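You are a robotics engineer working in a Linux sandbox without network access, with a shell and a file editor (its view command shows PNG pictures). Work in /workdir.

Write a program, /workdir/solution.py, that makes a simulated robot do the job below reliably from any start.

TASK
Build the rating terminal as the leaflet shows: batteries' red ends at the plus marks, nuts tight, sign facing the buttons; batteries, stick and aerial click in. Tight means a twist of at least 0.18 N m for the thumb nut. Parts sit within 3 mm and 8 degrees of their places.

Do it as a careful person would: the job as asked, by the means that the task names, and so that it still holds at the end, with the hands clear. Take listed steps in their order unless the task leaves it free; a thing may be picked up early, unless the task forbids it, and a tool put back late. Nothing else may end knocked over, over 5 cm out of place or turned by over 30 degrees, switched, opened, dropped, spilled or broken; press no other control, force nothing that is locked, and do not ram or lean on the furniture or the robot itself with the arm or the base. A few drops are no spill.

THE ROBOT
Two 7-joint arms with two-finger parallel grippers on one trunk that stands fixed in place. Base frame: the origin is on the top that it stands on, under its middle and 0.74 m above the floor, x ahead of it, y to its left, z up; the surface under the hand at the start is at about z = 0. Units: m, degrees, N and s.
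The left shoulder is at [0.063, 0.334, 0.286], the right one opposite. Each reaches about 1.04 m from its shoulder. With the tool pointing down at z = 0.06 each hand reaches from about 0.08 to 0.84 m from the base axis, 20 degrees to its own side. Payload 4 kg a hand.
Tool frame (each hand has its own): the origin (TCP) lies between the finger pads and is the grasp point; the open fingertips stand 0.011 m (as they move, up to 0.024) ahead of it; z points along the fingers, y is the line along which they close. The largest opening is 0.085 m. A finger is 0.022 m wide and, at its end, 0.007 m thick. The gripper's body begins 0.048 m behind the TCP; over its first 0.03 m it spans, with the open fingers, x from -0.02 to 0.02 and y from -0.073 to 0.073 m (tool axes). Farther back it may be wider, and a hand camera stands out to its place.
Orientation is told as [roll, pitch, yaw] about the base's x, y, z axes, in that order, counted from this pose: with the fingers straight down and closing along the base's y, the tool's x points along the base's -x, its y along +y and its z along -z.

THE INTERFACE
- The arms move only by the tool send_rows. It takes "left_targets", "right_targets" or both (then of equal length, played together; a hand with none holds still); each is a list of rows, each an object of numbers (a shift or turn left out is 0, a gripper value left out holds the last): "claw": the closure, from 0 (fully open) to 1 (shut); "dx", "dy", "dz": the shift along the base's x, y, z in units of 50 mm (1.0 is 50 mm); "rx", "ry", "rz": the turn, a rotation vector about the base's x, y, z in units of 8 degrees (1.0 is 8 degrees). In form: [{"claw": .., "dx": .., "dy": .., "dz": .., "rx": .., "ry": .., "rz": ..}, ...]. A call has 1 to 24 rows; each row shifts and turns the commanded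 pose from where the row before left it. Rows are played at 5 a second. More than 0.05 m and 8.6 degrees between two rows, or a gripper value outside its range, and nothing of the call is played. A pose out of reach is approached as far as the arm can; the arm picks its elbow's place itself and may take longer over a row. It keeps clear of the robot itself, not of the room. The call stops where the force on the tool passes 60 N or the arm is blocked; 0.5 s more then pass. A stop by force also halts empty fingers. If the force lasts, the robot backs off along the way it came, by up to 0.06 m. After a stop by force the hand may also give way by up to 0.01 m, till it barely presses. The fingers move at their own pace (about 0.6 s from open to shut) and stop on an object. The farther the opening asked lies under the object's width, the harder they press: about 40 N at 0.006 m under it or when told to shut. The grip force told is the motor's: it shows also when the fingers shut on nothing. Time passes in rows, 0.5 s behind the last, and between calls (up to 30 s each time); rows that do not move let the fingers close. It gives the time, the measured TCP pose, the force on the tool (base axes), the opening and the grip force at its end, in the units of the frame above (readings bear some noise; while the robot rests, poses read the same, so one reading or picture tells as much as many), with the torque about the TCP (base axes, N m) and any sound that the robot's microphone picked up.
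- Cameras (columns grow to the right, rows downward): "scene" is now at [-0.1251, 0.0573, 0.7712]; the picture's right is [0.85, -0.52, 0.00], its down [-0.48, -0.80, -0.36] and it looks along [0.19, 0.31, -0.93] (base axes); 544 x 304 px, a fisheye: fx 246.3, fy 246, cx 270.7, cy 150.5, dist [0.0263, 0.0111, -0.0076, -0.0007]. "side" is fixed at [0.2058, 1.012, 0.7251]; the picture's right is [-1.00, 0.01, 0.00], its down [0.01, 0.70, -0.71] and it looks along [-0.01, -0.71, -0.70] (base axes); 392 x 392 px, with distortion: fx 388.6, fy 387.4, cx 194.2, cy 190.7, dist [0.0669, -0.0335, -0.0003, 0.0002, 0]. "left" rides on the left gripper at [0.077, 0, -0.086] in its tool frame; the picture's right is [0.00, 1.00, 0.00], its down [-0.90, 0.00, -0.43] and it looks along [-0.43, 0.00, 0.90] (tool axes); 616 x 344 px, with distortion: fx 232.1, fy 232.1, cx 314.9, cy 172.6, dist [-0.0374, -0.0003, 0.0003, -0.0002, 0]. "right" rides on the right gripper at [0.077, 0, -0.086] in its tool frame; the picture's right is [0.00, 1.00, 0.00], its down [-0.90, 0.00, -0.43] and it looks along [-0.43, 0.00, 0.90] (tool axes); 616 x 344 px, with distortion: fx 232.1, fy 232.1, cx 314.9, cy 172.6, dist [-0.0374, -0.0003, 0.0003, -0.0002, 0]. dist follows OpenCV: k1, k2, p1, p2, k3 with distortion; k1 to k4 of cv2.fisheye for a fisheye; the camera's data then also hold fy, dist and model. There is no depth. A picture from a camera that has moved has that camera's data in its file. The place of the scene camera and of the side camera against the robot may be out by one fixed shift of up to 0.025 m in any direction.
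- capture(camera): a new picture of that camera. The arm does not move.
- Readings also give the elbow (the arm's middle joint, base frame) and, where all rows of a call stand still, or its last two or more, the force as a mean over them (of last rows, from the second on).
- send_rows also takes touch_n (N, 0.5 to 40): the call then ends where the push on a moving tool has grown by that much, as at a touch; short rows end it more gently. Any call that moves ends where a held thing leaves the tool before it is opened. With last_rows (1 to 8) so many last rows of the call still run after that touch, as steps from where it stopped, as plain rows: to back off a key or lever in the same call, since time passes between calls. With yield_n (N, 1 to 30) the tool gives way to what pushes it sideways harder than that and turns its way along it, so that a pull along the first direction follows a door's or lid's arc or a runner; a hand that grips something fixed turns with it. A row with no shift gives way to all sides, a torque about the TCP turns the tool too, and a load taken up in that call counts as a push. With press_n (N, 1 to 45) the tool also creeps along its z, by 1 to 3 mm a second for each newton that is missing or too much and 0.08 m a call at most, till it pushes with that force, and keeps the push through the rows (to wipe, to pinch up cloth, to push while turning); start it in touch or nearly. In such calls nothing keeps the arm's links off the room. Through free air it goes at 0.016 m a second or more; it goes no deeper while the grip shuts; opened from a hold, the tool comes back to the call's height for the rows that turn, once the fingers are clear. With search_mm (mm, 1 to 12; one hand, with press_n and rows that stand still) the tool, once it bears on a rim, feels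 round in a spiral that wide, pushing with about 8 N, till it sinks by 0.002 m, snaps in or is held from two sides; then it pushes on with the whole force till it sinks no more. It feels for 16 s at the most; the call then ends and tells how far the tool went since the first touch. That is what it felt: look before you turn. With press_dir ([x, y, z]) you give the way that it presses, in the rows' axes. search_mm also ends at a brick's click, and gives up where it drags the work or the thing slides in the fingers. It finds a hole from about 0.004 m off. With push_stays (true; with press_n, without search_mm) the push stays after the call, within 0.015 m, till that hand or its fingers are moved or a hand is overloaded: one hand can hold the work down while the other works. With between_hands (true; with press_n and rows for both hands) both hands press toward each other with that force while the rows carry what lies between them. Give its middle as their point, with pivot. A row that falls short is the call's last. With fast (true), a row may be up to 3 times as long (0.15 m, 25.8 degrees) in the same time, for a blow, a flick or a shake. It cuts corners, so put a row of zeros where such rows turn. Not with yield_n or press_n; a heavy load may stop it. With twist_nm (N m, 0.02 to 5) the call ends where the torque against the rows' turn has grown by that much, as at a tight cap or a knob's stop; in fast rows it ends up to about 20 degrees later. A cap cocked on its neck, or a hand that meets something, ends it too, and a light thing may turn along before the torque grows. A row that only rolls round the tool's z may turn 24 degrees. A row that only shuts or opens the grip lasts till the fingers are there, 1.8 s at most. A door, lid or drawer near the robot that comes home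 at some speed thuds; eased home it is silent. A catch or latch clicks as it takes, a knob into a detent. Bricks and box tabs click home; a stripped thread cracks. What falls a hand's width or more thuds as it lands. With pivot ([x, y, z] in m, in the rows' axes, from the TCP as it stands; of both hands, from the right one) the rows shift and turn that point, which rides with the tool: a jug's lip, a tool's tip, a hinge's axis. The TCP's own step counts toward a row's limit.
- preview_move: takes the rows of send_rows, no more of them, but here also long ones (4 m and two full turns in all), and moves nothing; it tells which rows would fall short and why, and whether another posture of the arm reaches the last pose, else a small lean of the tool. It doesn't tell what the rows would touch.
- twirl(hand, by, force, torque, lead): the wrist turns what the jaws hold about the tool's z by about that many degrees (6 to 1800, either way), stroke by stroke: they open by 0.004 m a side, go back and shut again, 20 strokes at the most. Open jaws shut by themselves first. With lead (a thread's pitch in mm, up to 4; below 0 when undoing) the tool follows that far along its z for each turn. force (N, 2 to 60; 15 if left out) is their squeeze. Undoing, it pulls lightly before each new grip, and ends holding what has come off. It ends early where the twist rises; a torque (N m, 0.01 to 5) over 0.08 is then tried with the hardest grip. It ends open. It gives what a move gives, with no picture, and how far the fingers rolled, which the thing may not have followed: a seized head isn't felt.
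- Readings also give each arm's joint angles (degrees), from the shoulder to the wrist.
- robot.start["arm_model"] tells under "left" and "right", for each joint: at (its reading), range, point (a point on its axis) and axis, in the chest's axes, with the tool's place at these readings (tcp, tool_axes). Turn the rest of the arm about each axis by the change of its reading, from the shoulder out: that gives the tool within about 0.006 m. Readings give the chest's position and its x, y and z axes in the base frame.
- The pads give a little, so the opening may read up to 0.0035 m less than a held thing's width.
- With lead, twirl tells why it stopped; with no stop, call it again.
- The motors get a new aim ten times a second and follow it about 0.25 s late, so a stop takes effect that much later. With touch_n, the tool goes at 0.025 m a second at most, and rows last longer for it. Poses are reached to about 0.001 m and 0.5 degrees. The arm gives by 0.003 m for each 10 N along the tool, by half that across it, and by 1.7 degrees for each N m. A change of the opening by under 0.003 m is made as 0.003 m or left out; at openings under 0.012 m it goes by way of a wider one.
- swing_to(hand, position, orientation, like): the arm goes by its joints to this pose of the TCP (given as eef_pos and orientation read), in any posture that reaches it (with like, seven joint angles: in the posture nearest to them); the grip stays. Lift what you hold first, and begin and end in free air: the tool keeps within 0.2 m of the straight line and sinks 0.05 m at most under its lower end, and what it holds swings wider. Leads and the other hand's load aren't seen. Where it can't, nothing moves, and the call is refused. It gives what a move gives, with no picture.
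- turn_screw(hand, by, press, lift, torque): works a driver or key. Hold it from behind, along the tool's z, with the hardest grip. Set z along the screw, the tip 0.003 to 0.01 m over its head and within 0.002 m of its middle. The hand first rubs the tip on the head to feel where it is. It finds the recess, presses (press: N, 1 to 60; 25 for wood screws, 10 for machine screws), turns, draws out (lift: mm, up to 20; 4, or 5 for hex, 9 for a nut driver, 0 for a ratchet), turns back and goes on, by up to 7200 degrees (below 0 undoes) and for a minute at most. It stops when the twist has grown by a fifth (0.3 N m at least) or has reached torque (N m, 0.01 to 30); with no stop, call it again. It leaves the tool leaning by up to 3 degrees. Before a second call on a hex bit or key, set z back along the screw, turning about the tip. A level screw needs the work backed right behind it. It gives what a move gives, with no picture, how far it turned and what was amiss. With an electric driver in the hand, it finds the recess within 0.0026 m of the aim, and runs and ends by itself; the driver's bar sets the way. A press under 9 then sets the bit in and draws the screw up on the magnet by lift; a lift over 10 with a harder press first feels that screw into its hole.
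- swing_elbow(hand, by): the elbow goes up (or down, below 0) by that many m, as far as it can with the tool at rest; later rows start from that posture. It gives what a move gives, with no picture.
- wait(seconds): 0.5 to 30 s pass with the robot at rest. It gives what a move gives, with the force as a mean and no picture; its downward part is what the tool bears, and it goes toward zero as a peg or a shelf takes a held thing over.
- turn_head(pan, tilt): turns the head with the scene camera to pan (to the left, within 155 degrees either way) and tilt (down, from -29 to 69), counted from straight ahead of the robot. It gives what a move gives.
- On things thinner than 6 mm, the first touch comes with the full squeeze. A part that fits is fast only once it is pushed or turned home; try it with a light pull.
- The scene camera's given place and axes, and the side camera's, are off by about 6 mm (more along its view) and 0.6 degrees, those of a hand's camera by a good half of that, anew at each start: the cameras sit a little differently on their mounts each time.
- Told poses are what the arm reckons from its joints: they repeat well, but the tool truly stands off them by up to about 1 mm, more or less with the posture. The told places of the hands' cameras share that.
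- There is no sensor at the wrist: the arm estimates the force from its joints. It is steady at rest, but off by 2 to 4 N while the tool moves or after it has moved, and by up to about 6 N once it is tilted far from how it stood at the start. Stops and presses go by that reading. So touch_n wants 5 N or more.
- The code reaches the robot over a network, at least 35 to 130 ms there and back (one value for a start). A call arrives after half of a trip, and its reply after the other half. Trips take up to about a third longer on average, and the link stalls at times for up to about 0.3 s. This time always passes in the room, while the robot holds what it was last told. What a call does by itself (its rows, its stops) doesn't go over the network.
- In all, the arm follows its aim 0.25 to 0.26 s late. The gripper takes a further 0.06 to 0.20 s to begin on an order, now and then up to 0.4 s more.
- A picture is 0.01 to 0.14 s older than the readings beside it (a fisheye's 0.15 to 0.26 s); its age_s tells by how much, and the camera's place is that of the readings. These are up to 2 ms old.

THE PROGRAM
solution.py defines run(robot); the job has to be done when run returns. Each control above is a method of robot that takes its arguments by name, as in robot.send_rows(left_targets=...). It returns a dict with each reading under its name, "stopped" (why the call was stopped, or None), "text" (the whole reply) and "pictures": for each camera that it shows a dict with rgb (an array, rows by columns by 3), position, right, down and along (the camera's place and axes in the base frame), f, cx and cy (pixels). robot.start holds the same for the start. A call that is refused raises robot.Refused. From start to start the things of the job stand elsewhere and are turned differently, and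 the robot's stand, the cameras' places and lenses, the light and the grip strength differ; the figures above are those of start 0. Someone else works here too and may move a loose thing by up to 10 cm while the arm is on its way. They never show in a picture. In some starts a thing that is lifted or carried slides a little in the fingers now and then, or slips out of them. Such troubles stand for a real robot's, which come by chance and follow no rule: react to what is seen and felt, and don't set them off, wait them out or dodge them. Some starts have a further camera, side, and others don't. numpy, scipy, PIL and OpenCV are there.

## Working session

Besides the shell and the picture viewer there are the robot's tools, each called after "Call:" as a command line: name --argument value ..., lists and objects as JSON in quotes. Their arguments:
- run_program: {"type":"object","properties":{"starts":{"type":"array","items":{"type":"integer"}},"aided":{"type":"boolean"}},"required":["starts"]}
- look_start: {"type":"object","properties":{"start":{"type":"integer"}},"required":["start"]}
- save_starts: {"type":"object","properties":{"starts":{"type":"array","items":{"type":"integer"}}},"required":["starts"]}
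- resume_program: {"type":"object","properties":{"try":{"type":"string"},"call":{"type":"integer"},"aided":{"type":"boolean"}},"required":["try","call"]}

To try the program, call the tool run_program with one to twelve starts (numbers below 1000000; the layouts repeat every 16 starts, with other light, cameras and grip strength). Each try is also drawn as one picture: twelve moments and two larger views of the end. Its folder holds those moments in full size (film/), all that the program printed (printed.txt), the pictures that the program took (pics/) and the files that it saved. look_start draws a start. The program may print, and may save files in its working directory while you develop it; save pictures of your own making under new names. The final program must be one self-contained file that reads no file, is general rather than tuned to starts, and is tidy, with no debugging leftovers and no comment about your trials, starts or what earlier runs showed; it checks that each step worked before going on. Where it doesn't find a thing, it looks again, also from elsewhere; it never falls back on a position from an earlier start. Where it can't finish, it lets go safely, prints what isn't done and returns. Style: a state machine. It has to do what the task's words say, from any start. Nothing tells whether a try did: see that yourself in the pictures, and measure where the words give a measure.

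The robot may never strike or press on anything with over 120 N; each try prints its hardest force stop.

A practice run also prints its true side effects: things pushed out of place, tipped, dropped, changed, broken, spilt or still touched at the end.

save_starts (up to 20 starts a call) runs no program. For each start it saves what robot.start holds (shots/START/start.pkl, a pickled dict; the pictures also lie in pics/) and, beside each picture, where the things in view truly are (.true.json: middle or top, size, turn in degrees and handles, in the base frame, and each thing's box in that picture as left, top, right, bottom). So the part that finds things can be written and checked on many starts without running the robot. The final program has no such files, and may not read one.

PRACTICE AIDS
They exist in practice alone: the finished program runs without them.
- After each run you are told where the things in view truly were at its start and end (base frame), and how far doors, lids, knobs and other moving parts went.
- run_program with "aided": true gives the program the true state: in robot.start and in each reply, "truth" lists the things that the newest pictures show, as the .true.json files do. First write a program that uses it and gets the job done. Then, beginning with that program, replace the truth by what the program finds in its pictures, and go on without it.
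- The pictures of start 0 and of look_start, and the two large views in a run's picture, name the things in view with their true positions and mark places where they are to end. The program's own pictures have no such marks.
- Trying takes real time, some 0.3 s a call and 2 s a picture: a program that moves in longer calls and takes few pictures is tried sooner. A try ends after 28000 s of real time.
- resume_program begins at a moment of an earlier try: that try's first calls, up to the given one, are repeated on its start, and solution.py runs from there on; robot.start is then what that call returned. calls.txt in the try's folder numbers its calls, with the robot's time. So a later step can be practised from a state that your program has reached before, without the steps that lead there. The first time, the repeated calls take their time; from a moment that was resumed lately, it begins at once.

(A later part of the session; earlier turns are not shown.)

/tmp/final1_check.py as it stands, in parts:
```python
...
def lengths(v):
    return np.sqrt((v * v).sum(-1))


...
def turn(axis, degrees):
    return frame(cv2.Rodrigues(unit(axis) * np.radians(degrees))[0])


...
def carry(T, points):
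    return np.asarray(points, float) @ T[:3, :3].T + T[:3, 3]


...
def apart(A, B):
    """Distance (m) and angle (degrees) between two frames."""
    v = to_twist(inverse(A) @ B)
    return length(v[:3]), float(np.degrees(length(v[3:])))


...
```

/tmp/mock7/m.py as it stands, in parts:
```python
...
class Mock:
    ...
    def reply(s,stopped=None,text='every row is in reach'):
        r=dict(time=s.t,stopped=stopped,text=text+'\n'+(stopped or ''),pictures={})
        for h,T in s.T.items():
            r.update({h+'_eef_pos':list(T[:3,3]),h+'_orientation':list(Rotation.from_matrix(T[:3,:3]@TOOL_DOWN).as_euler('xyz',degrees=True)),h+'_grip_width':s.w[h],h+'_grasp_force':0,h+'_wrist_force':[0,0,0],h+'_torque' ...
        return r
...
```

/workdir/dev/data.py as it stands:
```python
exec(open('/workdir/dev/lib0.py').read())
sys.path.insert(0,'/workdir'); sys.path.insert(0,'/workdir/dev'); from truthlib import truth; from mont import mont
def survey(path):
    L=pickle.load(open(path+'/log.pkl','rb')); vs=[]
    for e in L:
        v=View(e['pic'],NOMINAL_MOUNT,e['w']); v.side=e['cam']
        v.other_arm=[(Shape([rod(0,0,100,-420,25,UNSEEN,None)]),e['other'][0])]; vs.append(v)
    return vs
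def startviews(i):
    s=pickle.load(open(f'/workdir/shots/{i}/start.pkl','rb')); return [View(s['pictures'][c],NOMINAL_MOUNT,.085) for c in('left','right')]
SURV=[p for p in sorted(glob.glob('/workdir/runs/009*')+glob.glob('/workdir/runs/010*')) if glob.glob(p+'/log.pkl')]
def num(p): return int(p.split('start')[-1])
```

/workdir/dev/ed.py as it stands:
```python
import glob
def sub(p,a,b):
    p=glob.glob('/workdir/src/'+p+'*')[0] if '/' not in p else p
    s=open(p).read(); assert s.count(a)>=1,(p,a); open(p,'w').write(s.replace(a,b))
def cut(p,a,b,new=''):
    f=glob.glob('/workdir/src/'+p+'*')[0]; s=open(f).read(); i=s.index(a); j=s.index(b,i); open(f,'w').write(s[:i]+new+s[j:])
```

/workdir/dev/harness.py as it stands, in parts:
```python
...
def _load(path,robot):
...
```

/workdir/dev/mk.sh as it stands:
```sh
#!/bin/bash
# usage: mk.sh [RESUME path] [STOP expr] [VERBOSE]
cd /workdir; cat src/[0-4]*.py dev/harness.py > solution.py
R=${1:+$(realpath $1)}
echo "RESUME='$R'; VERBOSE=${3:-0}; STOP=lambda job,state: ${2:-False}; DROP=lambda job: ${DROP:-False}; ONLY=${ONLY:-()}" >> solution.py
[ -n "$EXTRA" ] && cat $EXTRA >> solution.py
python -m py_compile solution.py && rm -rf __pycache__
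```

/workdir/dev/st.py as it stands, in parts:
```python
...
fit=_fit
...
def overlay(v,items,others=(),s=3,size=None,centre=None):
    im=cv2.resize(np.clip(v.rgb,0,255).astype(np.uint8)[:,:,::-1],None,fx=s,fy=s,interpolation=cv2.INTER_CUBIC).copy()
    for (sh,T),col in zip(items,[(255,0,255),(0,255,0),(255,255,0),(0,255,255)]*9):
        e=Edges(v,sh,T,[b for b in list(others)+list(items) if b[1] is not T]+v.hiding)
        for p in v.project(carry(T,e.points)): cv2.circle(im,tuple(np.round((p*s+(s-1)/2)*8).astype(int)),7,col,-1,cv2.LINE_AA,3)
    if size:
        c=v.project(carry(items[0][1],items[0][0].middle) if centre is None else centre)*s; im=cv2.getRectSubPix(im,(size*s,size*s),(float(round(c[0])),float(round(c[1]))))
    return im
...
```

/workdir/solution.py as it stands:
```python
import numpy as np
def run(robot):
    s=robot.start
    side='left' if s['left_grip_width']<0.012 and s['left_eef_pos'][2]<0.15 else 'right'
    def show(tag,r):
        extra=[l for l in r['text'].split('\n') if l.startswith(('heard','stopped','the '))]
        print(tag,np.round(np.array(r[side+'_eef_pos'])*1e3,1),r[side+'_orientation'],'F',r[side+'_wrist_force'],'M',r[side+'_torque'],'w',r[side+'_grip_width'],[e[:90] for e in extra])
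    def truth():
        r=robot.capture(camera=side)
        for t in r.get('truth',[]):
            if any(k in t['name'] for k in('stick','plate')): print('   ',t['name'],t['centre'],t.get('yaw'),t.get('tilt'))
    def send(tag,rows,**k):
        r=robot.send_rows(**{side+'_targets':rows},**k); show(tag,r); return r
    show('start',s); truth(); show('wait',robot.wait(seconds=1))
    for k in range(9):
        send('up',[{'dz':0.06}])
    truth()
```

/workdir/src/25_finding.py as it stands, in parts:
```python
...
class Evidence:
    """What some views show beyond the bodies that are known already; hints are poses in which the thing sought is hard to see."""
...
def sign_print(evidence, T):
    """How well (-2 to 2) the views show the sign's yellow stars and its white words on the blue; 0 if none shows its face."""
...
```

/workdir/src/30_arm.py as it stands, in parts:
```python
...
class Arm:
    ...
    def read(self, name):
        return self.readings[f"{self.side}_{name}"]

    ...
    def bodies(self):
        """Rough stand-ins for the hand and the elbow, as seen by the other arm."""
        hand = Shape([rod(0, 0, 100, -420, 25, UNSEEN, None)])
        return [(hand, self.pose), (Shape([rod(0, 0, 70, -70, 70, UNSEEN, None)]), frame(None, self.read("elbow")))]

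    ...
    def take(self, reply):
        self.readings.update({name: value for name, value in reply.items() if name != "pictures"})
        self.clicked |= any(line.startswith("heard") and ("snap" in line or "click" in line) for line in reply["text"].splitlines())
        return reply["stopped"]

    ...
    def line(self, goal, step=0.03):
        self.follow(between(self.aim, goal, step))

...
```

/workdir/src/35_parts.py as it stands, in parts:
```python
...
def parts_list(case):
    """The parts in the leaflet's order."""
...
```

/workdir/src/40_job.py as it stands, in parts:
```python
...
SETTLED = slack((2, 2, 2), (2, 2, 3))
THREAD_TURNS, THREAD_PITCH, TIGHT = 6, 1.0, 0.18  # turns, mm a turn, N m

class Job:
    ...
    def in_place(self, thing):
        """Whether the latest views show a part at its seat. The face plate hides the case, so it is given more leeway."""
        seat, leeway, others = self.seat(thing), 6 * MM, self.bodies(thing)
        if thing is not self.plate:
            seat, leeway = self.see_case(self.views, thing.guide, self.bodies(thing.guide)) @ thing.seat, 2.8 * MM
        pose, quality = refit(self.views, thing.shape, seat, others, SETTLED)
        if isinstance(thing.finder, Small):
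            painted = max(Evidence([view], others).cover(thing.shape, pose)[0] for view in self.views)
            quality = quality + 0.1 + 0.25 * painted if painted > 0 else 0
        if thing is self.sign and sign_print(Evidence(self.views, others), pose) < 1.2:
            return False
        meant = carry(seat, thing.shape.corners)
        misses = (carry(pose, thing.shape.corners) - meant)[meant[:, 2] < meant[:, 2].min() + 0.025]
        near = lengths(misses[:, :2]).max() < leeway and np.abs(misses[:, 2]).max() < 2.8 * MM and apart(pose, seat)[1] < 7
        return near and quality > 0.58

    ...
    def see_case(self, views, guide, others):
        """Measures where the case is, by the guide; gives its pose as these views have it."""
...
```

```bash
cd /workdir && cat > /tmp/c.py <<'EOF'
exec(open('/workdir/dev/st.py').read())
refit=_refit
for d in sorted(glob.glob('runs/047_*')+glob.glob('runs/046_*'))[int(sys.argv[1])::2]:
    out=[]
    for f in sorted(glob.glob(d+'/states/*choose*'))[-2:]:
        job=_load(f,None)[0]
        for a,b in zip(job.things[2:],parts_list(job.case)): a.kind,a.finder,a.shape,a.home=b.kind,b.finder,b.shape,b.home
        g=job.sign
        if not g.fitted: continue
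        others=job.bodies(g)
        seat=job.see_case(job.views,g.guide,job.bodies(g.guide))@g.seat
        pose,q=refit(job.views,g.shape,seat,others,SETTLED)
        meant = carry(seat, g.shape.corners)
        m = (carry(pose, g.shape.corners) - meant)[meant[:, 2] < meant[:, 2].min() + 0.025]
        out.append(f"q{q:.2f} pr{sign_print(Evidence(job.views, others), pose):.1f} xy{lengths(m[:,:2]).max()*1e3:.1f} z{np.abs(m[:,2]).max()*1e3:.1f} a{apart(pose,seat)[1]:.1f}")
    print(d[5:],' | '.join(out),flush=True)
EOF
(python /tmp/c.py 0 > /tmp/b0 & python /tmp/c.py 1 > /tmp/b1; wait); cat /tmp/b0 /tmp/b1; tail -12 runs/047_start108/log.txt
```

```text
046_start100 q0.97 pr1.8 xy0.6 z0.2 a1.2 | q0.94 pr1.8 xy0.5 z0.5 a1.6
046_start103 q0.95 pr1.8 xy0.4 z0.2 a0.5 | q0.76 pr1.8 xy0.8 z0.5 a0.4
046_start89 q0.98 pr1.8 xy0.9 z0.3 a0.5 | q0.87 pr1.9 xy0.8 z0.9 a0.3
046_start92 q0.90 pr1.8 xy0.7 z0.1 a1.0 | q0.85 pr1.8 xy1.3 z0.2 a0.7
046_start96 q0.73 pr1.8 xy0.5 z2.5 a2.0 | q0.72 pr1.8 xy0.8 z2.5 a2.4
046_start98 q0.98 pr1.8 xy1.1 z0.4 a0.5 | q0.98 pr1.8 xy1.1 z0.4 a0.5
047_start101 q0.94 pr1.8 xy0.8 z0.6 a0.6 | q0.89 pr1.8 xy0.7 z0.3 a0.5
047_start105 q0.77 pr1.8 xy0.8 z2.7 a2.5 | q0.88 pr1.8 xy0.6 z1.3 a3.6
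047_start107 q0.93 pr1.8 xy0.3 z0.2 a3.4 | q0.89 pr1.8 xy0.2 z0.8 a3.3
047_start109 q0.99 pr1.8 xy0.5 z0.4 a1.0 | q0.93 pr1.8 xy2.6 z1.3 a2.8
047_start111 q0.98 pr1.8 xy0.4 z0.8 a0.3 | q0.91 pr1.8 xy0.7 z0.1 a0.4
047_start122 q0.98 pr1.8 xy0.7 z0.7 a0.4 | q0.94 pr1.8 xy0.9 z0.2 a0.5
046_start102 q0.78 pr1.8 xy0.6 z2.6 a1.9 | q0.96 pr1.8 xy0.2 z1.3 a1.8
046_start88 q0.96 pr1.8 xy0.3 z0.4 a0.3 | q0.91 pr1.8 xy0.3 z0.2 a0.1
046_start90 
046_start95 q0.99 pr1.8 xy0.7 z0.3 a0.4 | q0.96 pr1.8 xy0.5 z0.5 a0.4
046_start97 q0.78 pr1.8 xy1.2 z2.6 a1.2 | q0.95 pr1.8 xy0.3 z0.3 a1.6
046_start99 q0.98 pr1.8 xy0.5 z0.2 a0.1 | q0.96 pr1.8 xy0.4 z0.4 a0.5
047_start104 q0.80 pr1.8 xy0.5 z2.6 a0.8 | q0.75 pr1.8 xy0.5 z2.6 a0.5
047_start106 q0.65 pr1.8 xy0.8 z0.6 a0.6 | q0.67 pr1.8 xy1.2 z1.2 a0.2
047_start108 q0.77 pr1.7 xy0.8 z2.8 a2.4 | q0.65 pr0.8 xy0.9 z1.0 a1.3
047_start110 q0.76 pr1.8 xy0.6 z2.4 a0.7 | q0.74 pr1.8 xy0.5 z2.4 a0.4
047_start116 q0.97 pr1.8 xy0.6 z0.4 a0.6 | q0.93 pr1.8 xy0.4 z0.9 a0.4
047_start124 q0.93 pr1.8 xy0.9 z0.2 a0.9 | q0.91 pr1.8 xy0.9 z0.3 a0.6
     fit#701 guide q=0.98 d [-0.   0.2 -0. ] [-0.  0.  0.]
     fit#701 seat q=0.77 d [ 0.5  1.8 -0.6] [ 0.2  1.1 -0.6]
   #707 swing l [-11. -16.   0. 133.   0.  63. -43.] [-0. -0. -0. -0. -0.  0. -0.] [ 0.1 -0.5 -0.4]
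   #708 swing l [  2. -17.  10. 133.   3.  63. -49.] [-1. -0. -1. -0. -0.  0.  0.] [0.  0.4 0.1]
     fit#711 guide q=0.89 d [-0.4  0.2 -0.4] [-0.1  0.1  0.1]
     fit#711 seat q=0.77 d [ 0.4 -0.7  2.6] [2.2 1.  0.1]
[711 t=1251.3] inspect   
     fit#717 guide q=0.90 d [ 0.2  0.1 -0. ] [-0.  -0.   0.1]
     fit#717 seat q=0.93 d [ 0.8 -2.   0.2] [ 2.7  1.4 -0.1]
[717 t=1257.5] finish   
   #718 swing l [-20.  -1.   1. 129.   0.  51. -53.] [13. -1. 13.  0.  0.  0.  0.] [ 0.2 -0.1  0.2]
   #719 swing l [-33.  -0. -12. 129.  -0.  51. -52.] [25. -1. 25.  1.  0.  0. -0.] [-0.5  0.2  0.4]
```

```bash
cd /workdir && cat > /tmp/c.py <<'EOF'
exec(open('/workdir/dev/st.py').read())
refit=_refit
ims=[]
for d in ['046_start96','047_start105','046_start102','046_start97','047_start104','047_start108','047_start110','047_start109']:
    out=[]; d='runs/'+d
    for f in sorted(glob.glob(d+'/states/*choose*'))[-2:]:
        job=_load(f,None)[0]
        g=job.sign
        others=job.bodies(g)
        seat=job.see_case(job.views,g.guide,job.bodies(g.guide))@g.seat
        for pose,q in (refit(job.views,g.shape,seat,others,SETTLED),fit(job.views,g.shape,seat,others,SETTLED,(2,2,1.5,1.5))):
            meant = carry(seat, g.shape.corners)
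            m = (carry(pose, g.shape.corners) - meant)[meant[:, 2] < meant[:, 2].min() + 0.025]
            out.append(f"q{q:.2f} pr{sign_print(Evidence(job.views, others), pose):.1f} xy{lengths(m[:,:2]).max()*1e3:.1f} z{np.abs(m[:,2]).max()*1e3:.1f} a{apart(pose,seat)[1]:.1f}")
        if d[-3:] in('104','108'): ims+=[overlay(v,[(g.shape,pose)],others,s=2,size=180) for v in job.views]
    print(d[5:],' | '.join(out),flush=True)
cv2.imwrite('/tmp/t.png',np.vstack([np.hstack(ims[:4]),np.hstack(ims[4:8])]))
EOF
python /tmp/c.py
```

```text
046_start96 q0.73 pr1.8 xy0.5 z2.5 a2.0 | q0.58 pr1.8 xy0.6 z0.4 a0.7 | q0.72 pr1.8 xy0.8 z2.5 a2.4 | q0.58 pr1.8 xy0.6 z0.5 a0.9
047_start105 q0.77 pr1.8 xy0.8 z2.7 a2.5 | q0.58 pr1.8 xy0.2 z0.1 a0.6 | q0.88 pr1.8 xy0.6 z1.3 a3.6 | q0.52 pr0.9 xy1.0 z0.8 a0.6
046_start102 q0.78 pr1.8 xy0.6 z2.6 a1.9 | q0.57 pr1.8 xy0.4 z0.3 a0.5 | q0.96 pr1.8 xy0.2 z1.3 a1.8 | q0.83 pr1.8 xy1.0 z0.8 a1.2
046_start97 q0.78 pr1.8 xy1.2 z2.6 a1.2 | q0.94 pr1.8 xy0.4 z0.7 a1.6 | q0.95 pr1.8 xy0.3 z0.3 a1.6 | q0.64 pr1.8 xy1.5 z1.2 a1.0
047_start104 q0.80 pr1.8 xy0.5 z2.6 a0.8 | q0.55 pr1.8 xy1.9 z0.9 a2.1 | q0.75 pr1.8 xy0.5 z2.6 a0.5 | q0.48 pr1.8 xy0.5 z1.2 a0.3
047_start108 q0.77 pr1.7 xy0.8 z2.8 a2.4 | q0.59 pr1.7 xy0.5 z1.5 a0.5 | q0.65 pr0.8 xy0.9 z1.0 a1.3 | q0.59 pr0.9 xy1.3 z0.4 a1.4
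047_start110 q0.76 pr1.8 xy0.6 z2.4 a0.7 | q0.47 pr1.8 xy0.6 z0.9 a0.4 | q0.74 pr1.8 xy0.5 z2.4 a0.4 | q0.74 pr1.8 xy0.6 z2.4 a0.3
047_start109 q0.99 pr1.8 xy0.5 z0.4 a1.0 | q0.99 pr1.8 xy0.5 z0.4 a1.0 | q0.93 pr1.8 xy2.6 z1.3 a2.8 | q0.91 pr1.8 xy2.9 z1.4 a3.0
```

View /tmp/t.png

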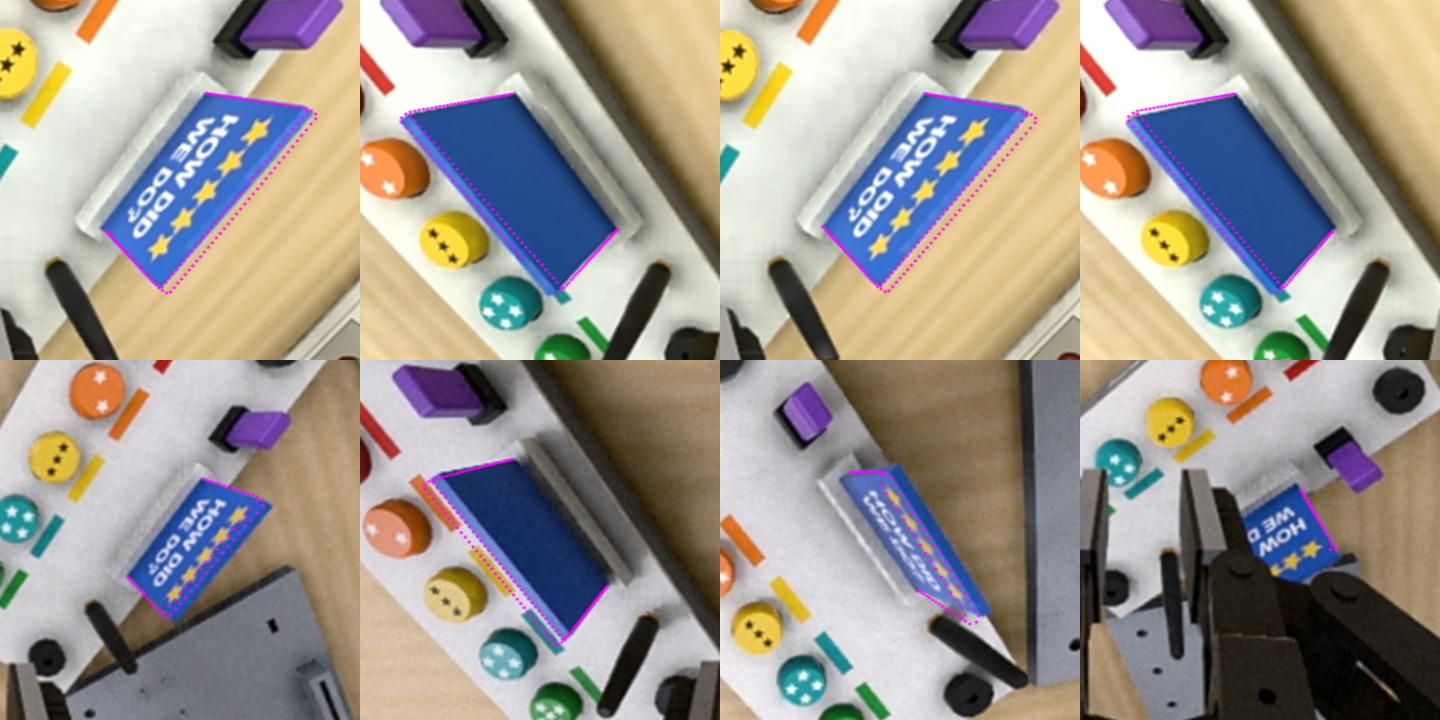

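```bash
cd /workdir && cat > /tmp/c.py <<'EOF'
exec(open('/workdir/dev/st.py').read())
refit=_refit
for d in sorted(glob.glob('runs/047_*')+glob.glob('runs/046_*'))[int(sys.argv[1])::2]:
    out=[]
    for f in sorted(glob.glob(d+'/states/*choose*'))[-2:]:
        job=_load(f,None)[0]
        g=job.sign
        if not g.fitted: continue
        others=job.bodies(g)
        seat=job.see_case(job.views,g.guide,job.bodies(g.guide))@g.seat
        pose,q=max((refit(job.views,g.shape,seat@turn(EX,lean),others,SETTLED) for lean in (0,-3.5,3.5)),key=lambda f:f[1])
        meant = carry(seat, g.shape.corners)
        m = (carry(pose, g.shape.corners) - meant)[meant[:, 2] < meant[:, 2].min() + 0.025]
        out.append(f"q{q:.2f} pr{sign_print(Evidence(job.views, others), pose):.1f} xy{lengths(m[:,:2]).max()*1e3:.1f} z{np.abs(m[:,2]).max()*1e3:.1f} a{apart(pose,seat)[1]:.1f}")
    print(d[5:],' | '.join(out),flush=True)
EOF
(python /tmp/c.py 0 > /tmp/b0 & python /tmp/c.py 1 > /tmp/b1; wait); cat /tmp/b0 /tmp/b1
```

```text
046_start100 q0.97 pr1.8 xy0.6 z0.2 a1.2 | q0.95 pr1.8 xy0.3 z0.8 a1.2
046_start103 q0.95 pr1.8 xy0.4 z0.2 a0.5 | q0.78 pr1.8 xy0.9 z0.4 a0.6
046_start89 q0.98 pr1.8 xy0.9 z0.3 a0.5 | q0.87 pr1.9 xy0.6 z1.4 a0.6
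046_start92 q0.90 pr1.8 xy0.7 z0.1 a1.0 | q0.85 pr1.8 xy1.3 z0.2 a0.7
046_start96 q0.97 pr1.8 xy0.6 z0.3 a3.5 | q0.94 pr1.8 xy0.5 z0.3 a3.6
046_start98 q0.98 pr1.8 xy1.1 z0.4 a0.5 | q0.98 pr1.8 xy1.1 z0.4 a0.5
047_start101 q0.94 pr1.8 xy0.8 z0.6 a0.6 | q0.89 pr1.8 xy0.7 z0.3 a0.5
047_start105 q0.99 pr1.8 xy0.2 z0.1 a3.3 | q0.89 pr1.8 xy0.6 z0.9 a3.8
047_start107 q0.93 pr1.8 xy0.3 z0.2 a3.4 | q0.89 pr1.8 xy0.2 z0.8 a3.3
047_start109 q0.99 pr1.8 xy0.5 z0.4 a1.0 | q0.94 pr1.8 xy2.6 z1.1 a2.9
047_start111 q0.98 pr1.8 xy0.4 z0.8 a0.3 | q0.91 pr1.8 xy0.7 z0.1 a0.4
047_start122 q0.98 pr1.8 xy0.7 z0.7 a0.4 | q0.94 pr1.8 xy0.9 z0.2 a0.5
046_start102 q0.98 pr1.8 xy0.2 z0.3 a3.1 | q0.96 pr1.8 xy0.2 z1.3 a1.8
046_start88 q0.96 pr1.8 xy0.3 z0.4 a0.3 | q0.91 pr1.8 xy0.9 z0.1 a0.4
046_start90 
046_start95 q0.99 pr1.8 xy0.7 z0.3 a0.4 | q0.96 pr1.8 xy0.5 z0.5 a0.4
046_start97 q0.79 pr1.8 xy0.8 z2.5 a0.9 | q0.95 pr1.8 xy0.4 z0.2 a1.5
046_start99 q0.98 pr1.8 xy0.5 z0.2 a0.1 | q0.96 pr1.8 xy0.4 z0.4 a0.5
047_start104 q0.97 pr1.8 xy0.5 z0.1 a2.2 | q0.97 pr1.8 xy0.4 z0.2 a2.2
047_start106 q0.98 pr1.8 xy0.6 z0.1 a2.8 | q0.92 pr1.7 xy0.6 z1.6 a2.2
047_start108 q0.94 pr1.7 xy0.7 z0.2 a3.7 | q0.94 pr1.8 xy0.3 z0.5 a3.6
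047_start110 q0.77 pr1.8 xy0.5 z2.4 a0.3 | q0.93 pr1.8 xy0.6 z0.3 a1.8
047_start116 q0.97 pr1.8 xy0.6 z0.4 a0.6 | q0.93 pr1.8 xy0.7 z1.2 a0.8
047_start124 q0.93 pr1.8 xy0.9 z0.2 a0.9 | q0.91 pr1.8 xy0.9 z0.3 a0.6
```

```bash
cd /workdir && cat > /tmp/e.py <<'EOF'
exec(open('dev/ed.py').read())
sub('40','''        pose, quality = refit(self.views, thing.shape, seat, others, SETTLED)
''','''        starts = [seat @ turn(EX, lean) for lean in (SIGN_LEANS if thing is self.sign else [0])]
        pose, quality = max((refit(self.views, thing.shape, start, others, SETTLED) for start in starts), key=lambda found: found[1])
''')
sub('40','''THREAD_TURNS, THREAD_PITCH''','''SIGN_LEANS = (0, -1.8, 1.8, -3.6, 3.6)  # how it may stand in its slot
THREAD_TURNS, THREAD_PITCH''')
EOF
python /tmp/e.py; cp -r src /tmp/src_bak15
cat > /tmp/x_deaf.py <<'EOF'
_take=Arm.take
def _deaf(s,reply):
    c=s.clicked; r=_take(s,reply)
    if _STATE in('insert','release'): s.clicked=c
    return r
Arm.take=_deaf
_hf=Arm.held_fast
def _hfl(s):
    global VERBOSE
    VERBOSE=1; r=_hf(s); VERBOSE=0; log('   HELD FAST',r); return r
Arm.held_fast=_hfl
EOF
ls runs/047_start116/states | tr '\n' ' '; grep -n "approach" runs/047_start116/log.txt
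```

```text
0002_survey.pkl 0045_calibrate.pkl 0089_choose.pkl 0089_find_parts.pkl 0100_pick.pkl 0112_align.pkl 0118_insert.pkl 0124_release.pkl 0126_choose.pkl 0134_pick.pkl 0147_align.pkl 0153_insert.pkl 0159_release.pkl 0161_choose.pkl 0168_pick.pkl 0181_align.pkl 0187_insert.pkl 0193_release.pkl 0195_choose.pkl 0206_pick.pkl 0218_align.pkl 0224_insert.pkl 0225_release.pkl 0228_choose.pkl 0238_pick.pkl 0250_align.pkl 0256_insert.pkl 0257_release.pkl 0260_choose.pkl 0269_pick.pkl 0281_align.pkl 0287_insert.pkl 0288_release.pkl 0291_choose.pkl 0302_pick.pkl 0314_align.pkl 0320_insert.pkl 0321_release.pkl 0324_choose.pkl 0333_pick.pkl 0345_align.pkl 0351_insert.pkl 0353_release.pkl 0356_choose.pkl 0363_pick.pkl 0375_align.pkl 0381_insert.pkl 0382_release.pkl 0385_choose.pkl 0385_inspect.pkl 0391_choose.pkl 0402_pick.pkl 0417_align.pkl 0423_insert.pkl 0424_release.pkl 0427_choose.pkl 0434_pick.pkl 0446_align.pkl 0452_insert.pkl 0453_tighten.pkl 0468_choose.pkl 0497_pick.pkl 0509_align.pkl 0515_insert.pkl 0517_tighten.pkl 0536_choose.pkl 0543_pick.pkl 0555_align.pkl 0561_insert.pkl 0565_release.pkl 0567_choose.pkl 0577_pick.pkl 0589_align.pkl 0595_insert.pkl 0601_release.pkl 0604_choose.pkl 0611_pick.pkl 0623_align.pkl 0629_insert.pkl 0630_release.pkl 0641_choose.pkl 0641_inspect.pkl 0649_choose.pkl 0649_finish.pkl 50:[89 t=129.1] approach battery  
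71:[126 t=204.4] approach battery  
89:[161 t=249.6] approach battery  
109:[195 t=290.6] approach switch board  
127:[228 t=325.7] approach red button  
144:[260 t=366.8] approach orange button  
162:[291 t=399.8] approach yellow button  
185:[324 t=446.7] approach teal button  
202:[356 t=488.7] approach green button  
230:[391 t=522.0] approach face plate  
249:[427 t=592.6] approach thumb nut  
268:[468 t=818.4] approach thumb nut  
292:[536 t=1081.2] approach memory stick  
308:[567 t=1115.4] approach aerial  
324:[604 t=1157.0] approach sign  
```

```bash
cd /workdir && EXTRA=/tmp/x_deaf.py dev/mk.sh runs/047_start116/states/0100_pick.pkl "job.parts[1].fitted"; echo ok
```

```text
ok
```

Call:
resume_program --try "047_start116" --call 100

```text
start 116: the program ran to its end; ended at 526 s after 256 calls; force stops 2, the hardest at 60 N; side effects: none; picture: runs/051_start116/film.png
truly, at the start (base frame, m): terminal case middle [0.305, 0.256, 0.022], turned -91.0 degrees; switch board middle [0.361, 0.526, 0.02], turned -87.0 degrees; face plate middle [0.206, 0.604, 0.022], turned 115.0 degrees; one-star button middle [0.042, 0.072, 0.015], turned -179.0 degrees; two-star button middle [0.105, 0.058, 0.015], turned -18.0 degrees; three-star button middle [0.131, -0.147, 0.015], turned 149.0 degrees; four-star button middle [0.215, 0.025, 0.02], turned -90.0 degrees; five-star button middle [0.215, -0.025, 0.02], turned -90.0 degrees; counter sign middle [0.38, -0.025, 0.05], turned -90.0 degrees; battery middle [0.129, 0.229, 0.007], turned 129.0 degrees; battery middle [0.321, -0.211, 0.007], turned 94.0 degrees; battery middle [0.275, 0.052, 0.019], turned 173.0 degrees; thumb nut middle [0.334, 0.05, 0.019], turned 5.0 degrees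; thumb nut middle [0.333, -0.108, 0.019], turned 16.0 degrees; memory stick middle [0.37, 0.065, 0.025], turned -90.0 degrees; aerial middle [0.37, -0.115, 0.052], turned -90.0 degrees
truly, at the end (base frame, m): terminal case middle [0.306, 0.255, 0.022], turned -91.0 degrees; switch board middle [0.361, 0.526, 0.02], turned -87.0 degrees; face plate middle [0.206, 0.604, 0.022], turned 115.0 degrees; one-star button middle [0.042, 0.072, 0.015], turned -179.0 degrees; two-star button middle [0.105, 0.058, 0.015], turned -18.0 degrees; three-star button middle [0.131, -0.147, 0.015], turned 149.0 degrees; four-star button middle [0.215, 0.025, 0.02], turned -90.0 degrees; five-star button middle [0.215, -0.025, 0.02], turned -90.0 degrees; counter sign middle [0.38, -0.025, 0.05], turned -90.0 degrees; battery middle [0.129, 0.229, 0.007], turned 129.0 degrees; battery middle [0.342, 0.255, 0.019], turned -91.0 degrees; battery middle [0.343, 0.321, 0.019], turned -90.0 degrees; thumb nut middle [0.334, 0.05, 0.019], turned 5.0 degrees; thumb nut middle [0.333, -0.108, 0.019], turned 16.0 degrees; memory stick middle [0.37, 0.065, 0.025], turned -90.0 degrees; aerial middle [0.37, -0.115, 0.052], turned -90.0 degrees
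fitted 2 time 525.9
```

```bash
cd /workdir && grep -v "fit#\|swing" runs/051_start116/log.txt | cut -c1-230 | head -120
```

```text
[100 t=172.3] pick  [274.47  51.88  18.94] tip90 
     move right seat cost 2.0 tilt 15,15 open 26,26 [ 0.64 46.66 30.69  8.78]
   #106 178.1 r 1 {} z 42.3 F [0.0, 0.4, 1.4] w 0.014 43.7
   #115 189.3 r 4 {'touch_n': 9} z 59.0 F [0.1, -1.0, 2.2] w 0.014 44.1
   #118 191.2 r 2 {'touch_n': 9} z 52.9 F [1.1, -0.5, 1.1] w 0.014 43.7
[118 t=191.2] insert   short 9.8
   #119 193.5 r 10 {'touch_n': 6} z 47.2 F [0.6, 0.4, 2.0] w 0.014 43.8 stopped in row 8 (right hand): TOUCH
   #120 194.7 r 3 {'press_n': 7} z 47.1 F [0.0, -1.5, 6.4] w 0.014 44.1
   #121 196.2 r 5 {'press_n': 25} z 41.9 F [-3.6, -8.8, 24.0] w 0.014 43.8 heard: snap
   #122 197.8 r 5 {'press_n': 36} z 40.4 F [-6.3, -16.4, 35.4] w 0.014 44.3
   #123 199.4 r 5 {'press_n': 45} z 40.2 F [-8.4, -22.6, 45.2] w 0.014 43.8
   #132 206.5 r 1 {} z 40.4 F [0.6, 2.5, 2.3] [342.4 322.1] M [0.06, 0.12, 0.26] w 0.014 44.0 [51.8, 63.8, -30.1, 59.0, 27.4, 49.2, 10.3]
   #133 207.3 r 1 {} z 40.5 F [1.0, 4.8, -1.7] [342.5 321.9] M [0.05, 0.09, 0.23] w 0.014 43.7 [51.8, 63.8, -30.0, 58.9, 27.4, 49.4, 10.3]
   #134 208.1 r 1 {} z 41.9 F [1.0, 4.3, -3.9] [342.9 320.7] M [-0.13, 0.07, 0.18] w 0.014 44.0 [51.8, 63.7, -30.0, 58.7, 27.3, 49.9, 10.3]
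   #135 209.6 r 1 {} z 48.0 F [1.4, 0.7, 1.4] [342.  321.5] M [-0.18, 0.14, 0.32] w 0.014 44.2 heard: pop [52.0, 63.2, -30.0, 58.6, 27.2, 50.4, 10.3]
   HELD FAST False
  !! SETBACK the battery did not go in
[135 t=209.6] recover   
   #136 211.2 r wait {'seconds': 1} z 47.8 F [1.5, 0.7, 1.7] w 0.014 43.6
   #145 222.0 r 5 {'touch_n': 9} z 57.4 F [1.0, 0.3, 1.9] w 0.014 43.8
   #148 224.0 r 2 {'touch_n': 9} z 52.2 F [-0.1, -0.1, 1.8] w 0.014 44.3
[148 t=224.0] insert   short 10.0
   #149 226.4 r 10 {'touch_n': 6} z 44.8 F [0.5, 0.5, 2.3] w 0.014 43.4 stopped in row 9 (right hand): TOUCH
   #150 228.0 r 5 {'press_n': 25} z 40.2 F [-4.8, -11.7, 23.9] w 0.014 44.0 heard: snap
   #151 229.6 r 5 {'press_n': 36} z 40.1 F [-7.6, -18.3, 36.2] w 0.014 43.5
   #152 231.2 r 5 {'press_n': 45} z 40.1 F [-9.9, -23.6, 45.8] w 0.014 43.5
   #162 238.9 r 1 {} z 40.3 F [0.9, 2.4, -0.9] [343.3 320.3] M [-0.09, 0.03, 0.26] w 0.014 43.9 [60.5, 59.9, -7.0, 60.9, -0.7, 45.2, 27.0]
   #163 239.7 r 1 {} z 41.7 F [1.2, 3.5, -3.2] [342.6 320.3] M [-0.21, 0.02, 0.2] w 0.014 43.9 [60.6, 59.9, -7.0, 60.7, -0.6, 45.6, 26.8]
   #164 241.2 r 1 {} z 46.9 F [0.3, 0.5, 0.5] [343.3 320.6] M [-0.04, 0.01, 0.32] w 0.014 44.6 heard: pop [60.6, 59.5, -7.0, 60.5, -0.6, 46.2, 26.8]
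   #165 242.0 r 1 {} z 50.3 F [0.4, -0.5, -1.8] [343.1 320.4] M [0.17, 0.02, 0.3] w 0.014 43.7 [60.6, 59.2, -7.0, 60.5, -0.6, 46.4, 26.7]
   HELD FAST False
  !! SETBACK the battery did not go in
[165 t=242.0] recover   
   #166 243.6 r wait {'seconds': 1} z 50.0 F [0.3, -0.5, -1.7] w 0.014 44.1
[167 t=245.7] find_case   
   #179 259.1 r 4 {'touch_n': 9} z 58.2 F [1.4, 0.1, 1.7] w 0.014 44.1
   #182 261.0 r 2 {'touch_n': 9} z 51.7 F [0.8, 0.7, 1.4] w 0.014 43.9
[184 t=261.9] insert   short 11.5
   #185 264.5 r 10 {'touch_n': 6} z 44.8 F [0.4, 1.9, 0.3] w 0.014 43.7 stopped in row 10 (right hand): TOUCH
   #186 266.1 r 5 {'press_n': 25} z 40.1 F [-5.8, -12.8, 23.8] w 0.014 44.0 heard: snap
   #187 267.6 r 5 {'press_n': 36} z 39.9 F [-8.6, -19.6, 36.2] w 0.014 43.7
   #188 269.2 r 5 {'press_n': 45} z 39.9 F [-10.7, -24.7, 45.3] w 0.014 44.0
[197 t=276.4] release   short -1.8
[200 t=279.7] approach battery  
     cpu 13
[212 t=291.5] pick  [351.2  318.11  16.96] tip90 
     move left seat cost 18.6 tilt 21,15 open 20,26 [ 0.3  22.74 36.19 40.21]
   #220 313.7 l 7 {'touch_n': 9} z 55.0 F [0.3, 0.0, 2.6] w 0.0203 0.1 stopped in row 6 (left hand): TOUCH
  !! SETBACK the fingers met something on the way to the battery
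[220 t=313.7] recover   
[221 t=315.1] find_case   
     cpu 5
[229 t=324.5] approach battery  
     cpu 18
[239 t=343.6] pick  [352.49 318.47  17.2 ] tip90 
     move left seat cost 18.6 tilt 21,15 open 20,26 [ 0.3  22.85 36.28 39.95]
   #244 360.5 l 7 {'touch_n': 9} z 55.0 F [0.0, -1.0, 1.2] w 0.0203 0.1 stopped in row 6 (left hand): TOUCH
  !! SETBACK the fingers met something on the way to the battery
[244 t=360.5] recover   
[245 t=361.9] approach battery  
     cpu 12
[258 t=385.8] push_home   
   #261 394.2 r 1 {} z 91.0 F [-0.5, 0.8, -0.7] w 0.0 35.6
   #262 399.5 r 22 {'touch_n': 6} z 50.1 F [-0.3, 0.2, 0.8] w 0.0 35.5 stopped in row 22 (right hand): TOUCH
   #263 401.1 r 5 {'press_n': 25} z 49.8 F [-5.3, -11.2, 24.8] w 0.0 33.9
   #264 402.7 r 5 {'press_n': 36} z 49.7 F [-8.1, -17.2, 36.7] w 0.0 34.0
   #265 404.2 r 5 {'press_n': 45} z 49.8 F [-10.1, -22.0, 45.8] w 0.0 33.7
[276 t=413.2] approach battery  
[287 t=431.7] pick  [ 319.71 -211.79    7.25] tip90 
     move right seat cost 0.8 tilt 0,0 open 26,26 [ 0.65 62.94 24.59  0.  ]
   #293 438.5 r 1 {} z 27.2 F [0.3, 1.5, 1.5] w 0.014 43.8
   #305 457.2 r 5 {'touch_n': 9} z 53.4 F [-0.5, 1.6, 1.5] w 0.014 44.0
   #308 459.2 r 2 {'touch_n': 9} z 47.0 F [-0.6, 0.4, 1.0] w 0.014 44.0
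[308 t=459.2] insert   short 9.4
   #309 461.1 r 10 {'touch_n': 6} z 43.9 F [-0.5, 0.5, 0.9] w 0.014 44.2 stopped in row 7 (right hand): TOUCH
   #310 462.3 r 3 {'press_n': 7} z 43.9 F [-1.4, -1.7, 7.0] w 0.014 43.8
   #311 463.9 r 5 {'press_n': 25} z 38.1 F [-3.2, -8.2, 23.5] w 0.014 44.1 heard: snap
   #312 465.7 r 5 {'press_n': 36} z 32.5 F [0.0, 0.0, -0.2] w 0.0135 43.9 stopped in row 5 (right hand): the force on the tool passed its limit at 60 N (the readings are from after the stop); the commanded pose is now the measured
   #313 467.4 r 5 {'press_n': 45} z 32.3 F [0.9, -0.6, -0.1] w 0.0135 43.6 stopped in row 5 (right hand): the force on the tool passed its limit at 60 N (the readings are from after the stop); the commanded pose is now the measure
   #319 472.0 r 1 {} z 32.4 F [0.7, -0.3, 0.1] [342.5 258.7] M [0.17, 0.0, 0.06] w 0.0135 44.3 [52.1, 66.5, -33.6, 53.6, 33.2, 67.9, 8.3]
   #320 472.8 r 1 {} z 32.4 F [1.7, 2.0, -5.8] [342.5 258.7] M [0.19, 0.0, 0.03] w 0.0135 43.7 [52.1, 66.5, -33.6, 53.6, 33.2, 67.9, 8.4]
   #321 473.6 r 1 {} z 34.5 F [0.8, 1.3, -9.8] [342.1 257.8] M [0.12, 0.03, -0.03] w 0.0135 43.8 [52.1, 66.3, -33.6, 53.6, 33.1, 68.1, 8.4]
   #322 474.8 r 3 {} z 36.7 F [-3.6, -7.1, 5.1] [342.3 258.3] M [-0.04, 0.12, -0.05] w 0.0135 43.8 [52.1, 66.0, -33.6, 53.6, 33.0, 68.2, 8.4]
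   HELD FAST True
[322 t=474.8] release   short -0.9
   #323 476.6 r 1 {} z 37.8 F [-0.3, 0.5, -1.7] w 0.0265 0.1 heard: pop
[325 t=478.6] approach battery  
     cpu 5
[344 t=505.4] push_home   
   #349 515.3 r 1 {} z 92.2 F [-1.0, 0.8, -1.0] w 0.0 31.7
   #350 520.0 r 22 {'touch_n': 6} z 55.2 F [0.5, 0.9, 0.7] w 0.0 31.8 stopped in row 21 (right hand): TOUCH
   #351 521.6 r 5 {'press_n': 25} z 49.7 F [-0.9, -6.8, 22.4] w 0.0 34.4 heard: snap
```

```bash
cd /workdir && grep -h -o "heard: [a-z ,;]*" runs/04[0-7]*/log.txt | sort | uniq -c; grep -n "heard: pop" runs/0[1-4]*/log.txt | cut -c1-200 | head; cat > /tmp/e.py <<'EOF'
exec(open('dev/ed.py').read())
sub('30','''        self.clicked |= any(line.startswith("heard") and ("snap" in line or "click" in line) for line in reply["text"].splitlines())
''','''        heard = " ".join(line for line in reply["text"].splitlines() if line.startswith("heard"))
        for sound in re.findall("snap|click|pop", heard):  # a part pops as it comes out again
            self.clicked = sound != "pop"
''')
EOF
python /tmp/e.py; cat src/00_head.py
```

```text
    242 heard: snap
      3 heard: snap stopped in row 
      1 heard: thud
      3 heard: thud stopped in row 
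runs/034_start21/log.txt:382:   #684 1222.5 r 5 {} z 137.2 F [-1.6, 0.0, -3.5] w 0.0088 43.8 heard: pop
"""Builds the rating terminal with two arms and their hand cameras."""

import collections
import contextlib
import copy
import dataclasses
import functools
import itertools

import cv2
import numpy as np
from scipy.ndimage import gaussian_filter1d
from scipy.spatial.transform import Rotation
```

```bash
cd /workdir && sed -i 's/^import itertools$/import itertools\nimport re/' src/00_head.py && EXTRA=/tmp/x_deaf.py dev/mk.sh runs/047_start116/states/0561_insert.pkl "job.parts[13].fitted"; echo ok
```

```text
ok
```

Call:
resume_program --try "047_start116" --call 561

```text
start 116: the program ran to its end; ended at 1422 s after 319 calls; force stops 0; side effects: none; picture: runs/052_start116/film.png
truly, at the start (base frame, m): terminal case middle [0.305, 0.256, 0.022], turned -91.0 degrees; switch board middle [0.361, 0.526, 0.02], turned -87.0 degrees; face plate middle [0.206, 0.604, 0.022], turned 115.0 degrees; one-star button middle [0.042, 0.072, 0.015], turned -179.0 degrees; two-star button middle [0.105, 0.058, 0.015], turned -18.0 degrees; three-star button middle [0.131, -0.147, 0.015], turned 149.0 degrees; four-star button middle [0.215, 0.025, 0.02], turned -90.0 degrees; five-star button middle [0.215, -0.025, 0.02], turned -90.0 degrees; counter sign middle [0.38, -0.025, 0.05], turned -90.0 degrees; battery middle [0.129, 0.229, 0.007], turned 129.0 degrees; battery middle [0.321, -0.211, 0.007], turned 94.0 degrees; battery middle [0.275, 0.052, 0.019], turned 173.0 degrees; thumb nut middle [0.334, 0.05, 0.019], turned 5.0 degrees; thumb nut middle [0.333, -0.108, 0.019], turned 16.0 degrees; memory stick middle [0.37, 0.065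, 0.025], turned -90.0 degrees; aerial middle [0.37, -0.115, 0.052], turned -90.0 degrees
truly, at the end (base frame, m): terminal case middle [0.301, 0.268, 0.022], turned -16.0 degrees; switch board middle [0.292, 0.235, 0.018], turned -15.0 degrees; face plate middle [0.301, 0.268, 0.04], turned -16.0 degrees; one-star button middle [0.211, 0.258, 0.032], turned -26.0 degrees; two-star button middle [0.252, 0.246, 0.032], turned 69.0 degrees; three-star button middle [0.292, 0.235, 0.032], turned -113.0 degrees; four-star button middle [0.332, 0.224, 0.032], turned -15.0 degrees; five-star button middle [0.373, 0.213, 0.032], turned 1.0 degrees; counter sign middle [0.36, -0.025, 0.05], turned -88.0 degrees; battery middle [0.375, 0.285, 0.019], turned -15.0 degrees; battery middle [0.31, 0.303, 0.019], turned -15.0 degrees; battery middle [0.246, 0.321, 0.019], turned -14.0 degrees; thumb nut middle [0.419, 0.272, 0.041], turned 66.0 degrees; thumb nut middle [0.551, 0.177, 0.012], turned -93.0 degrees; memory stick middle [0.249, 0.331, 0.06], turned -16.0 degrees; aerial middle [0.378, 0.294, 0.078], turned 20.0 degrees
Not done: aerial, sign (the case was not found).
fitted 13 time 1421.8
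```

```bash
cd /workdir && grep -v "fit#\|swing" runs/052_start116/log.txt | cut -c1-150 | head -90
```

```text
[561 t=942.9] insert   short 10.7
   #562 944.5 l 10 {'touch_n': 6} z 92.6 F [1.1, -0.3, -0.5] w 0.0088 43.6 stopped in row 5 (left hand): TOUCH
   #563 945.7 l 3 {'press_n': 7} z 92.1 F [-0.9, -2.6, 7.5] w 0.0088 44.0
   #564 954.0 l 3 {'press_n': 10, 'search_mm': 3.5} z 89.2 F [0.1, -1.7, -0.9] w 0.0088 44.1 the left tool went since the first touch: [-0.0001, 0.000
   #565 955.6 l 5 {'press_n': 25} z 84.7 F [-4.4, -0.2, 24.9] w 0.0088 43.7 heard: snap
   #566 957.2 l 5 {'press_n': 36} z 84.7 F [-6.4, -0.7, 35.8] w 0.0088 44.1
   #567 958.8 l 5 {'press_n': 45} z 84.2 F [-7.1, -2.7, 43.5] w 0.0088 43.8
   #573 963.6 l 1 {} z 82.5 F [0.7, -3.0, -2.2] [350.  321.4] M [0.17, -0.26, 0.16] w 0.0088 44.1 [-18.0, 23.6, -21.0, 132.7, 13.0, 25.4, 78.4]
   #574 964.4 l 1 {} z 82.7 F [0.9, -1.6, -8.2] [349.1 322.2] M [0.1, -0.11, 0.18] w 0.0088 43.5 [-18.3, 23.5, -21.2, 132.8, 12.9, 25.4, 78.6]
   #575 965.3 l 2 {} z 82.7 F [-3.2, -2.4, 5.7] [349.3 322.2] M [0.04, 0.06, 0.17] w 0.0088 44.0 [-18.4, 23.6, -21.3, 132.6, 12.9, 25.7, 78.7]
   HELD FAST True
[575 t=965.3] release   short -1.4
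[578 t=968.7] approach memory stick  
[585 t=976.6] push_home   
   #591 989.6 l 1 {} z 146.3 F [-0.9, -1.2, -0.7] w 0.0 35.1
   #592 994.7 l 22 {'touch_n': 6} z 104.7 F [-1.1, -0.4, 0.3] w 0.0 33.5 stopped in row 22 (left hand): TOUCH
   #593 996.3 l 5 {'press_n': 25} z 104.6 F [-6.3, 1.4, 27.3] w 0.0 34.3
   #594 997.9 l 5 {'press_n': 36} z 104.6 F [-6.7, 0.8, 34.6] w 0.0 33.7
   #595 999.5 l 5 {'press_n': 45} z 104.6 F [-8.5, 1.3, 45.3] w 0.0 34.0
[601 t=1004.6] approach aerial  
[610 t=1016.5] pick  [ 369.85 -113.55   51.52] tip0 
     move right seat cost 0.0 tilt 0,0 open 25,25 [ 0.6  57.81 -1.6   0.  ]
   #616 1023.1 r 1 {} z 49.1 F [0.4, 1.7, 0.3] w 0.0127 43.7
   #625 1031.9 r 4 {'touch_n': 9} z 90.4 F [1.0, -0.1, 1.1] w 0.0127 43.8
   #628 1033.9 r 2 {'touch_n': 9} z 86.1 F [1.3, -0.1, 0.8] w 0.0127 43.7
[628 t=1033.9] insert   short 11.1
   #629 1036.8 r 10 {'touch_n': 6} z 76.5 F [0.7, -0.2, 1.4] w 0.0127 43.8 stopped in row 10 (right hand): TOUCH
   #630 1038.3 r 5 {'press_n': 25} z 74.3 F [-3.7, -8.1, 22.9] w 0.0127 43.3 heard: snap
   #631 1039.9 r 5 {'press_n': 36} z 71.7 F [-5.9, -11.1, 34.7] w 0.0127 43.6
   #632 1041.5 r 5 {'press_n': 45} z 70.9 F [-8.0, -14.8, 45.1] w 0.0127 43.6
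   #641 1048.5 r 1 {} z 70.1 F [2.7, 4.2, -2.0] [350.4 190.5] M [0.32, -0.23, 0.16] w 0.0127 43.7 [56.6, 52.2, -7.9, 70.0, 6.7, 58.4, -5.4]
   #642 1049.3 r 1 {} z 70.3 F [1.9, 4.1, -6.1] [349.7 189.5] M [0.4, -0.26, 0.09] w 0.0127 43.5 [56.6, 52.2, -7.9, 70.1, 6.7, 58.5, -5.5]
   #643 1050.1 r 1 {} z 70.1 F [0.5, 4.2, -9.3] [348.3 188.7] M [0.26, -0.17, 0.1] w 0.0127 43.9 [56.6, 52.2, -8.0, 70.1, 6.6, 58.8, -5.4]
   #644 1051.2 r 3 {} z 70.0 F [-3.4, -1.8, 4.5] [348.  188.5] M [0.1, -0.05, 0.11] w 0.0127 43.7 [56.6, 52.2, -8.0, 70.0, 6.6, 59.0, -5.4]
   HELD FAST True
[644 t=1051.2] release   short -5.0
[647 t=1054.6] approach aerial  
[654 t=1059.0] pick  [343.95 185.18  73.79] tip0 
     move right seat cost 0.0 tilt 0,0 open 25,25 [ 0.6  57.78 -1.3   0.  ]
   #660 1066.0 r 1 {} z 71.7 F [-0.7, 1.2, 1.1] w 0.0127 43.5
  !! SETBACK the right arm fell short
[663 t=1068.5] recover   
   #664 1070.1 r wait {'seconds': 1} z 120.4 F [-0.5, -0.4, -16.0] w 0.0135 44.1
  !! SETBACK the case is not where it was
     cpu 6
[672 t=1084.4] recover   
   #673 1092.5 r wait {'seconds': 1} z 107.7 F [-2.4, 2.9, -10.2] w 0.0127 43.8
[674 t=1094.1] find_case   
  !! SETBACK the case was not found
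[682 t=1100.0] recover   
   #683 1105.5 r wait {'seconds': 1} z 243.2 F [2.2, 2.3, -17.4] w 0.0127 43.9
[683 t=1105.5] find_case   
  !! SETBACK the case was not found
     cpu 7
[696 t=1118.8] recover   
   #697 1127.4 r wait {'seconds': 1} z 242.9 F [1.5, 2.9, -16.2] w 0.0127 44.0
[697 t=1127.4] find_case   
   #699 1129.1 r 15 {} z 245.6 F [-0.6, 0.3, -0.7] w 0.0 35.8 heard: thud stopped in row 6 (right hand): the held thing left the tool; the commanded p
  !! SETBACK stopped in row 6 (right hand): the held thing left the tool; the commanded pose is now the measured one
[699 t=1129.1] recover   
   #700 1130.7 r wait {'seconds': 1} z 245.6 F [-0.6, 0.5, -0.8] w 0.0 35.0
[701 t=1132.4] seek aerial  
     cpu 5
[708 t=1138.5] approach aerial  
     cpu 22
[733 t=1188.6] pick  [260.85 133.91  86.99] tip3 
     move left seat cost 0.4 tilt 3,0 open 25,25 [ 0.34 26.31 25.97  0.  ]
   #739 1198.2 l 1 {} z 85.0 F [-1.2, -0.9, -1.6] w 0.0127 44.2
  !! SETBACK the left arm fell short
[742 t=1200.5] recover   
   #743 1202.1 r wait {'seconds': 1} z 331.0 F [0.8, 0.7, 0.1] w 0.0081 0.1
   #749 1215.0 l 18 {} z 105.1 F [-1.7, -1.4, -1.4] w 0.0 35.5 stopped in row 18 (left hand): the held thing left the tool; the commanded pose is now 
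  !! SETBACK stopped in row 18 (left hand): the held thing left the tool; the commanded pose is now the measured one
[749 t=1215.0] recover   
   #750 1216.6 r wait {'seconds': 1} z 331.0 F [0.7, 0.6, -0.1] w 0.0081 0.0
[752 t=1218.9] seek aerial  
[758 t=1223.4] approach aerial  
[770 t=1235.4] pick  [328.82 173.86  74.09] tip0 
     move left seat cost 0.4 tilt 0,0 open 25,25 [  0.34  26.31 -19.03   0.  ]
   #776 1243.0 l 1 {} z 71.7 F [-1.7, -0.7, 0.3] w 0.0127 44.1
  !! SETBACK the case is not where it was
[783 t=1250.1] recover   
   #784 1254.6 r wait {'seconds': 1} z 330.9 F [0.5, 0.7, 0.0] w 0.0081 0.0
[785 t=1256.1] find_case   
  !! SETBACK the case was not found
     cpu 4
[791 t=1263.2] recover   
   #792 1269.0 r wait {'seconds': 1} z 330.9 F [0.6, 0.9, 0.1] w 0.0081 0.0
[792 t=1269.0] find_case   
  !! SETBACK the case was not found
```

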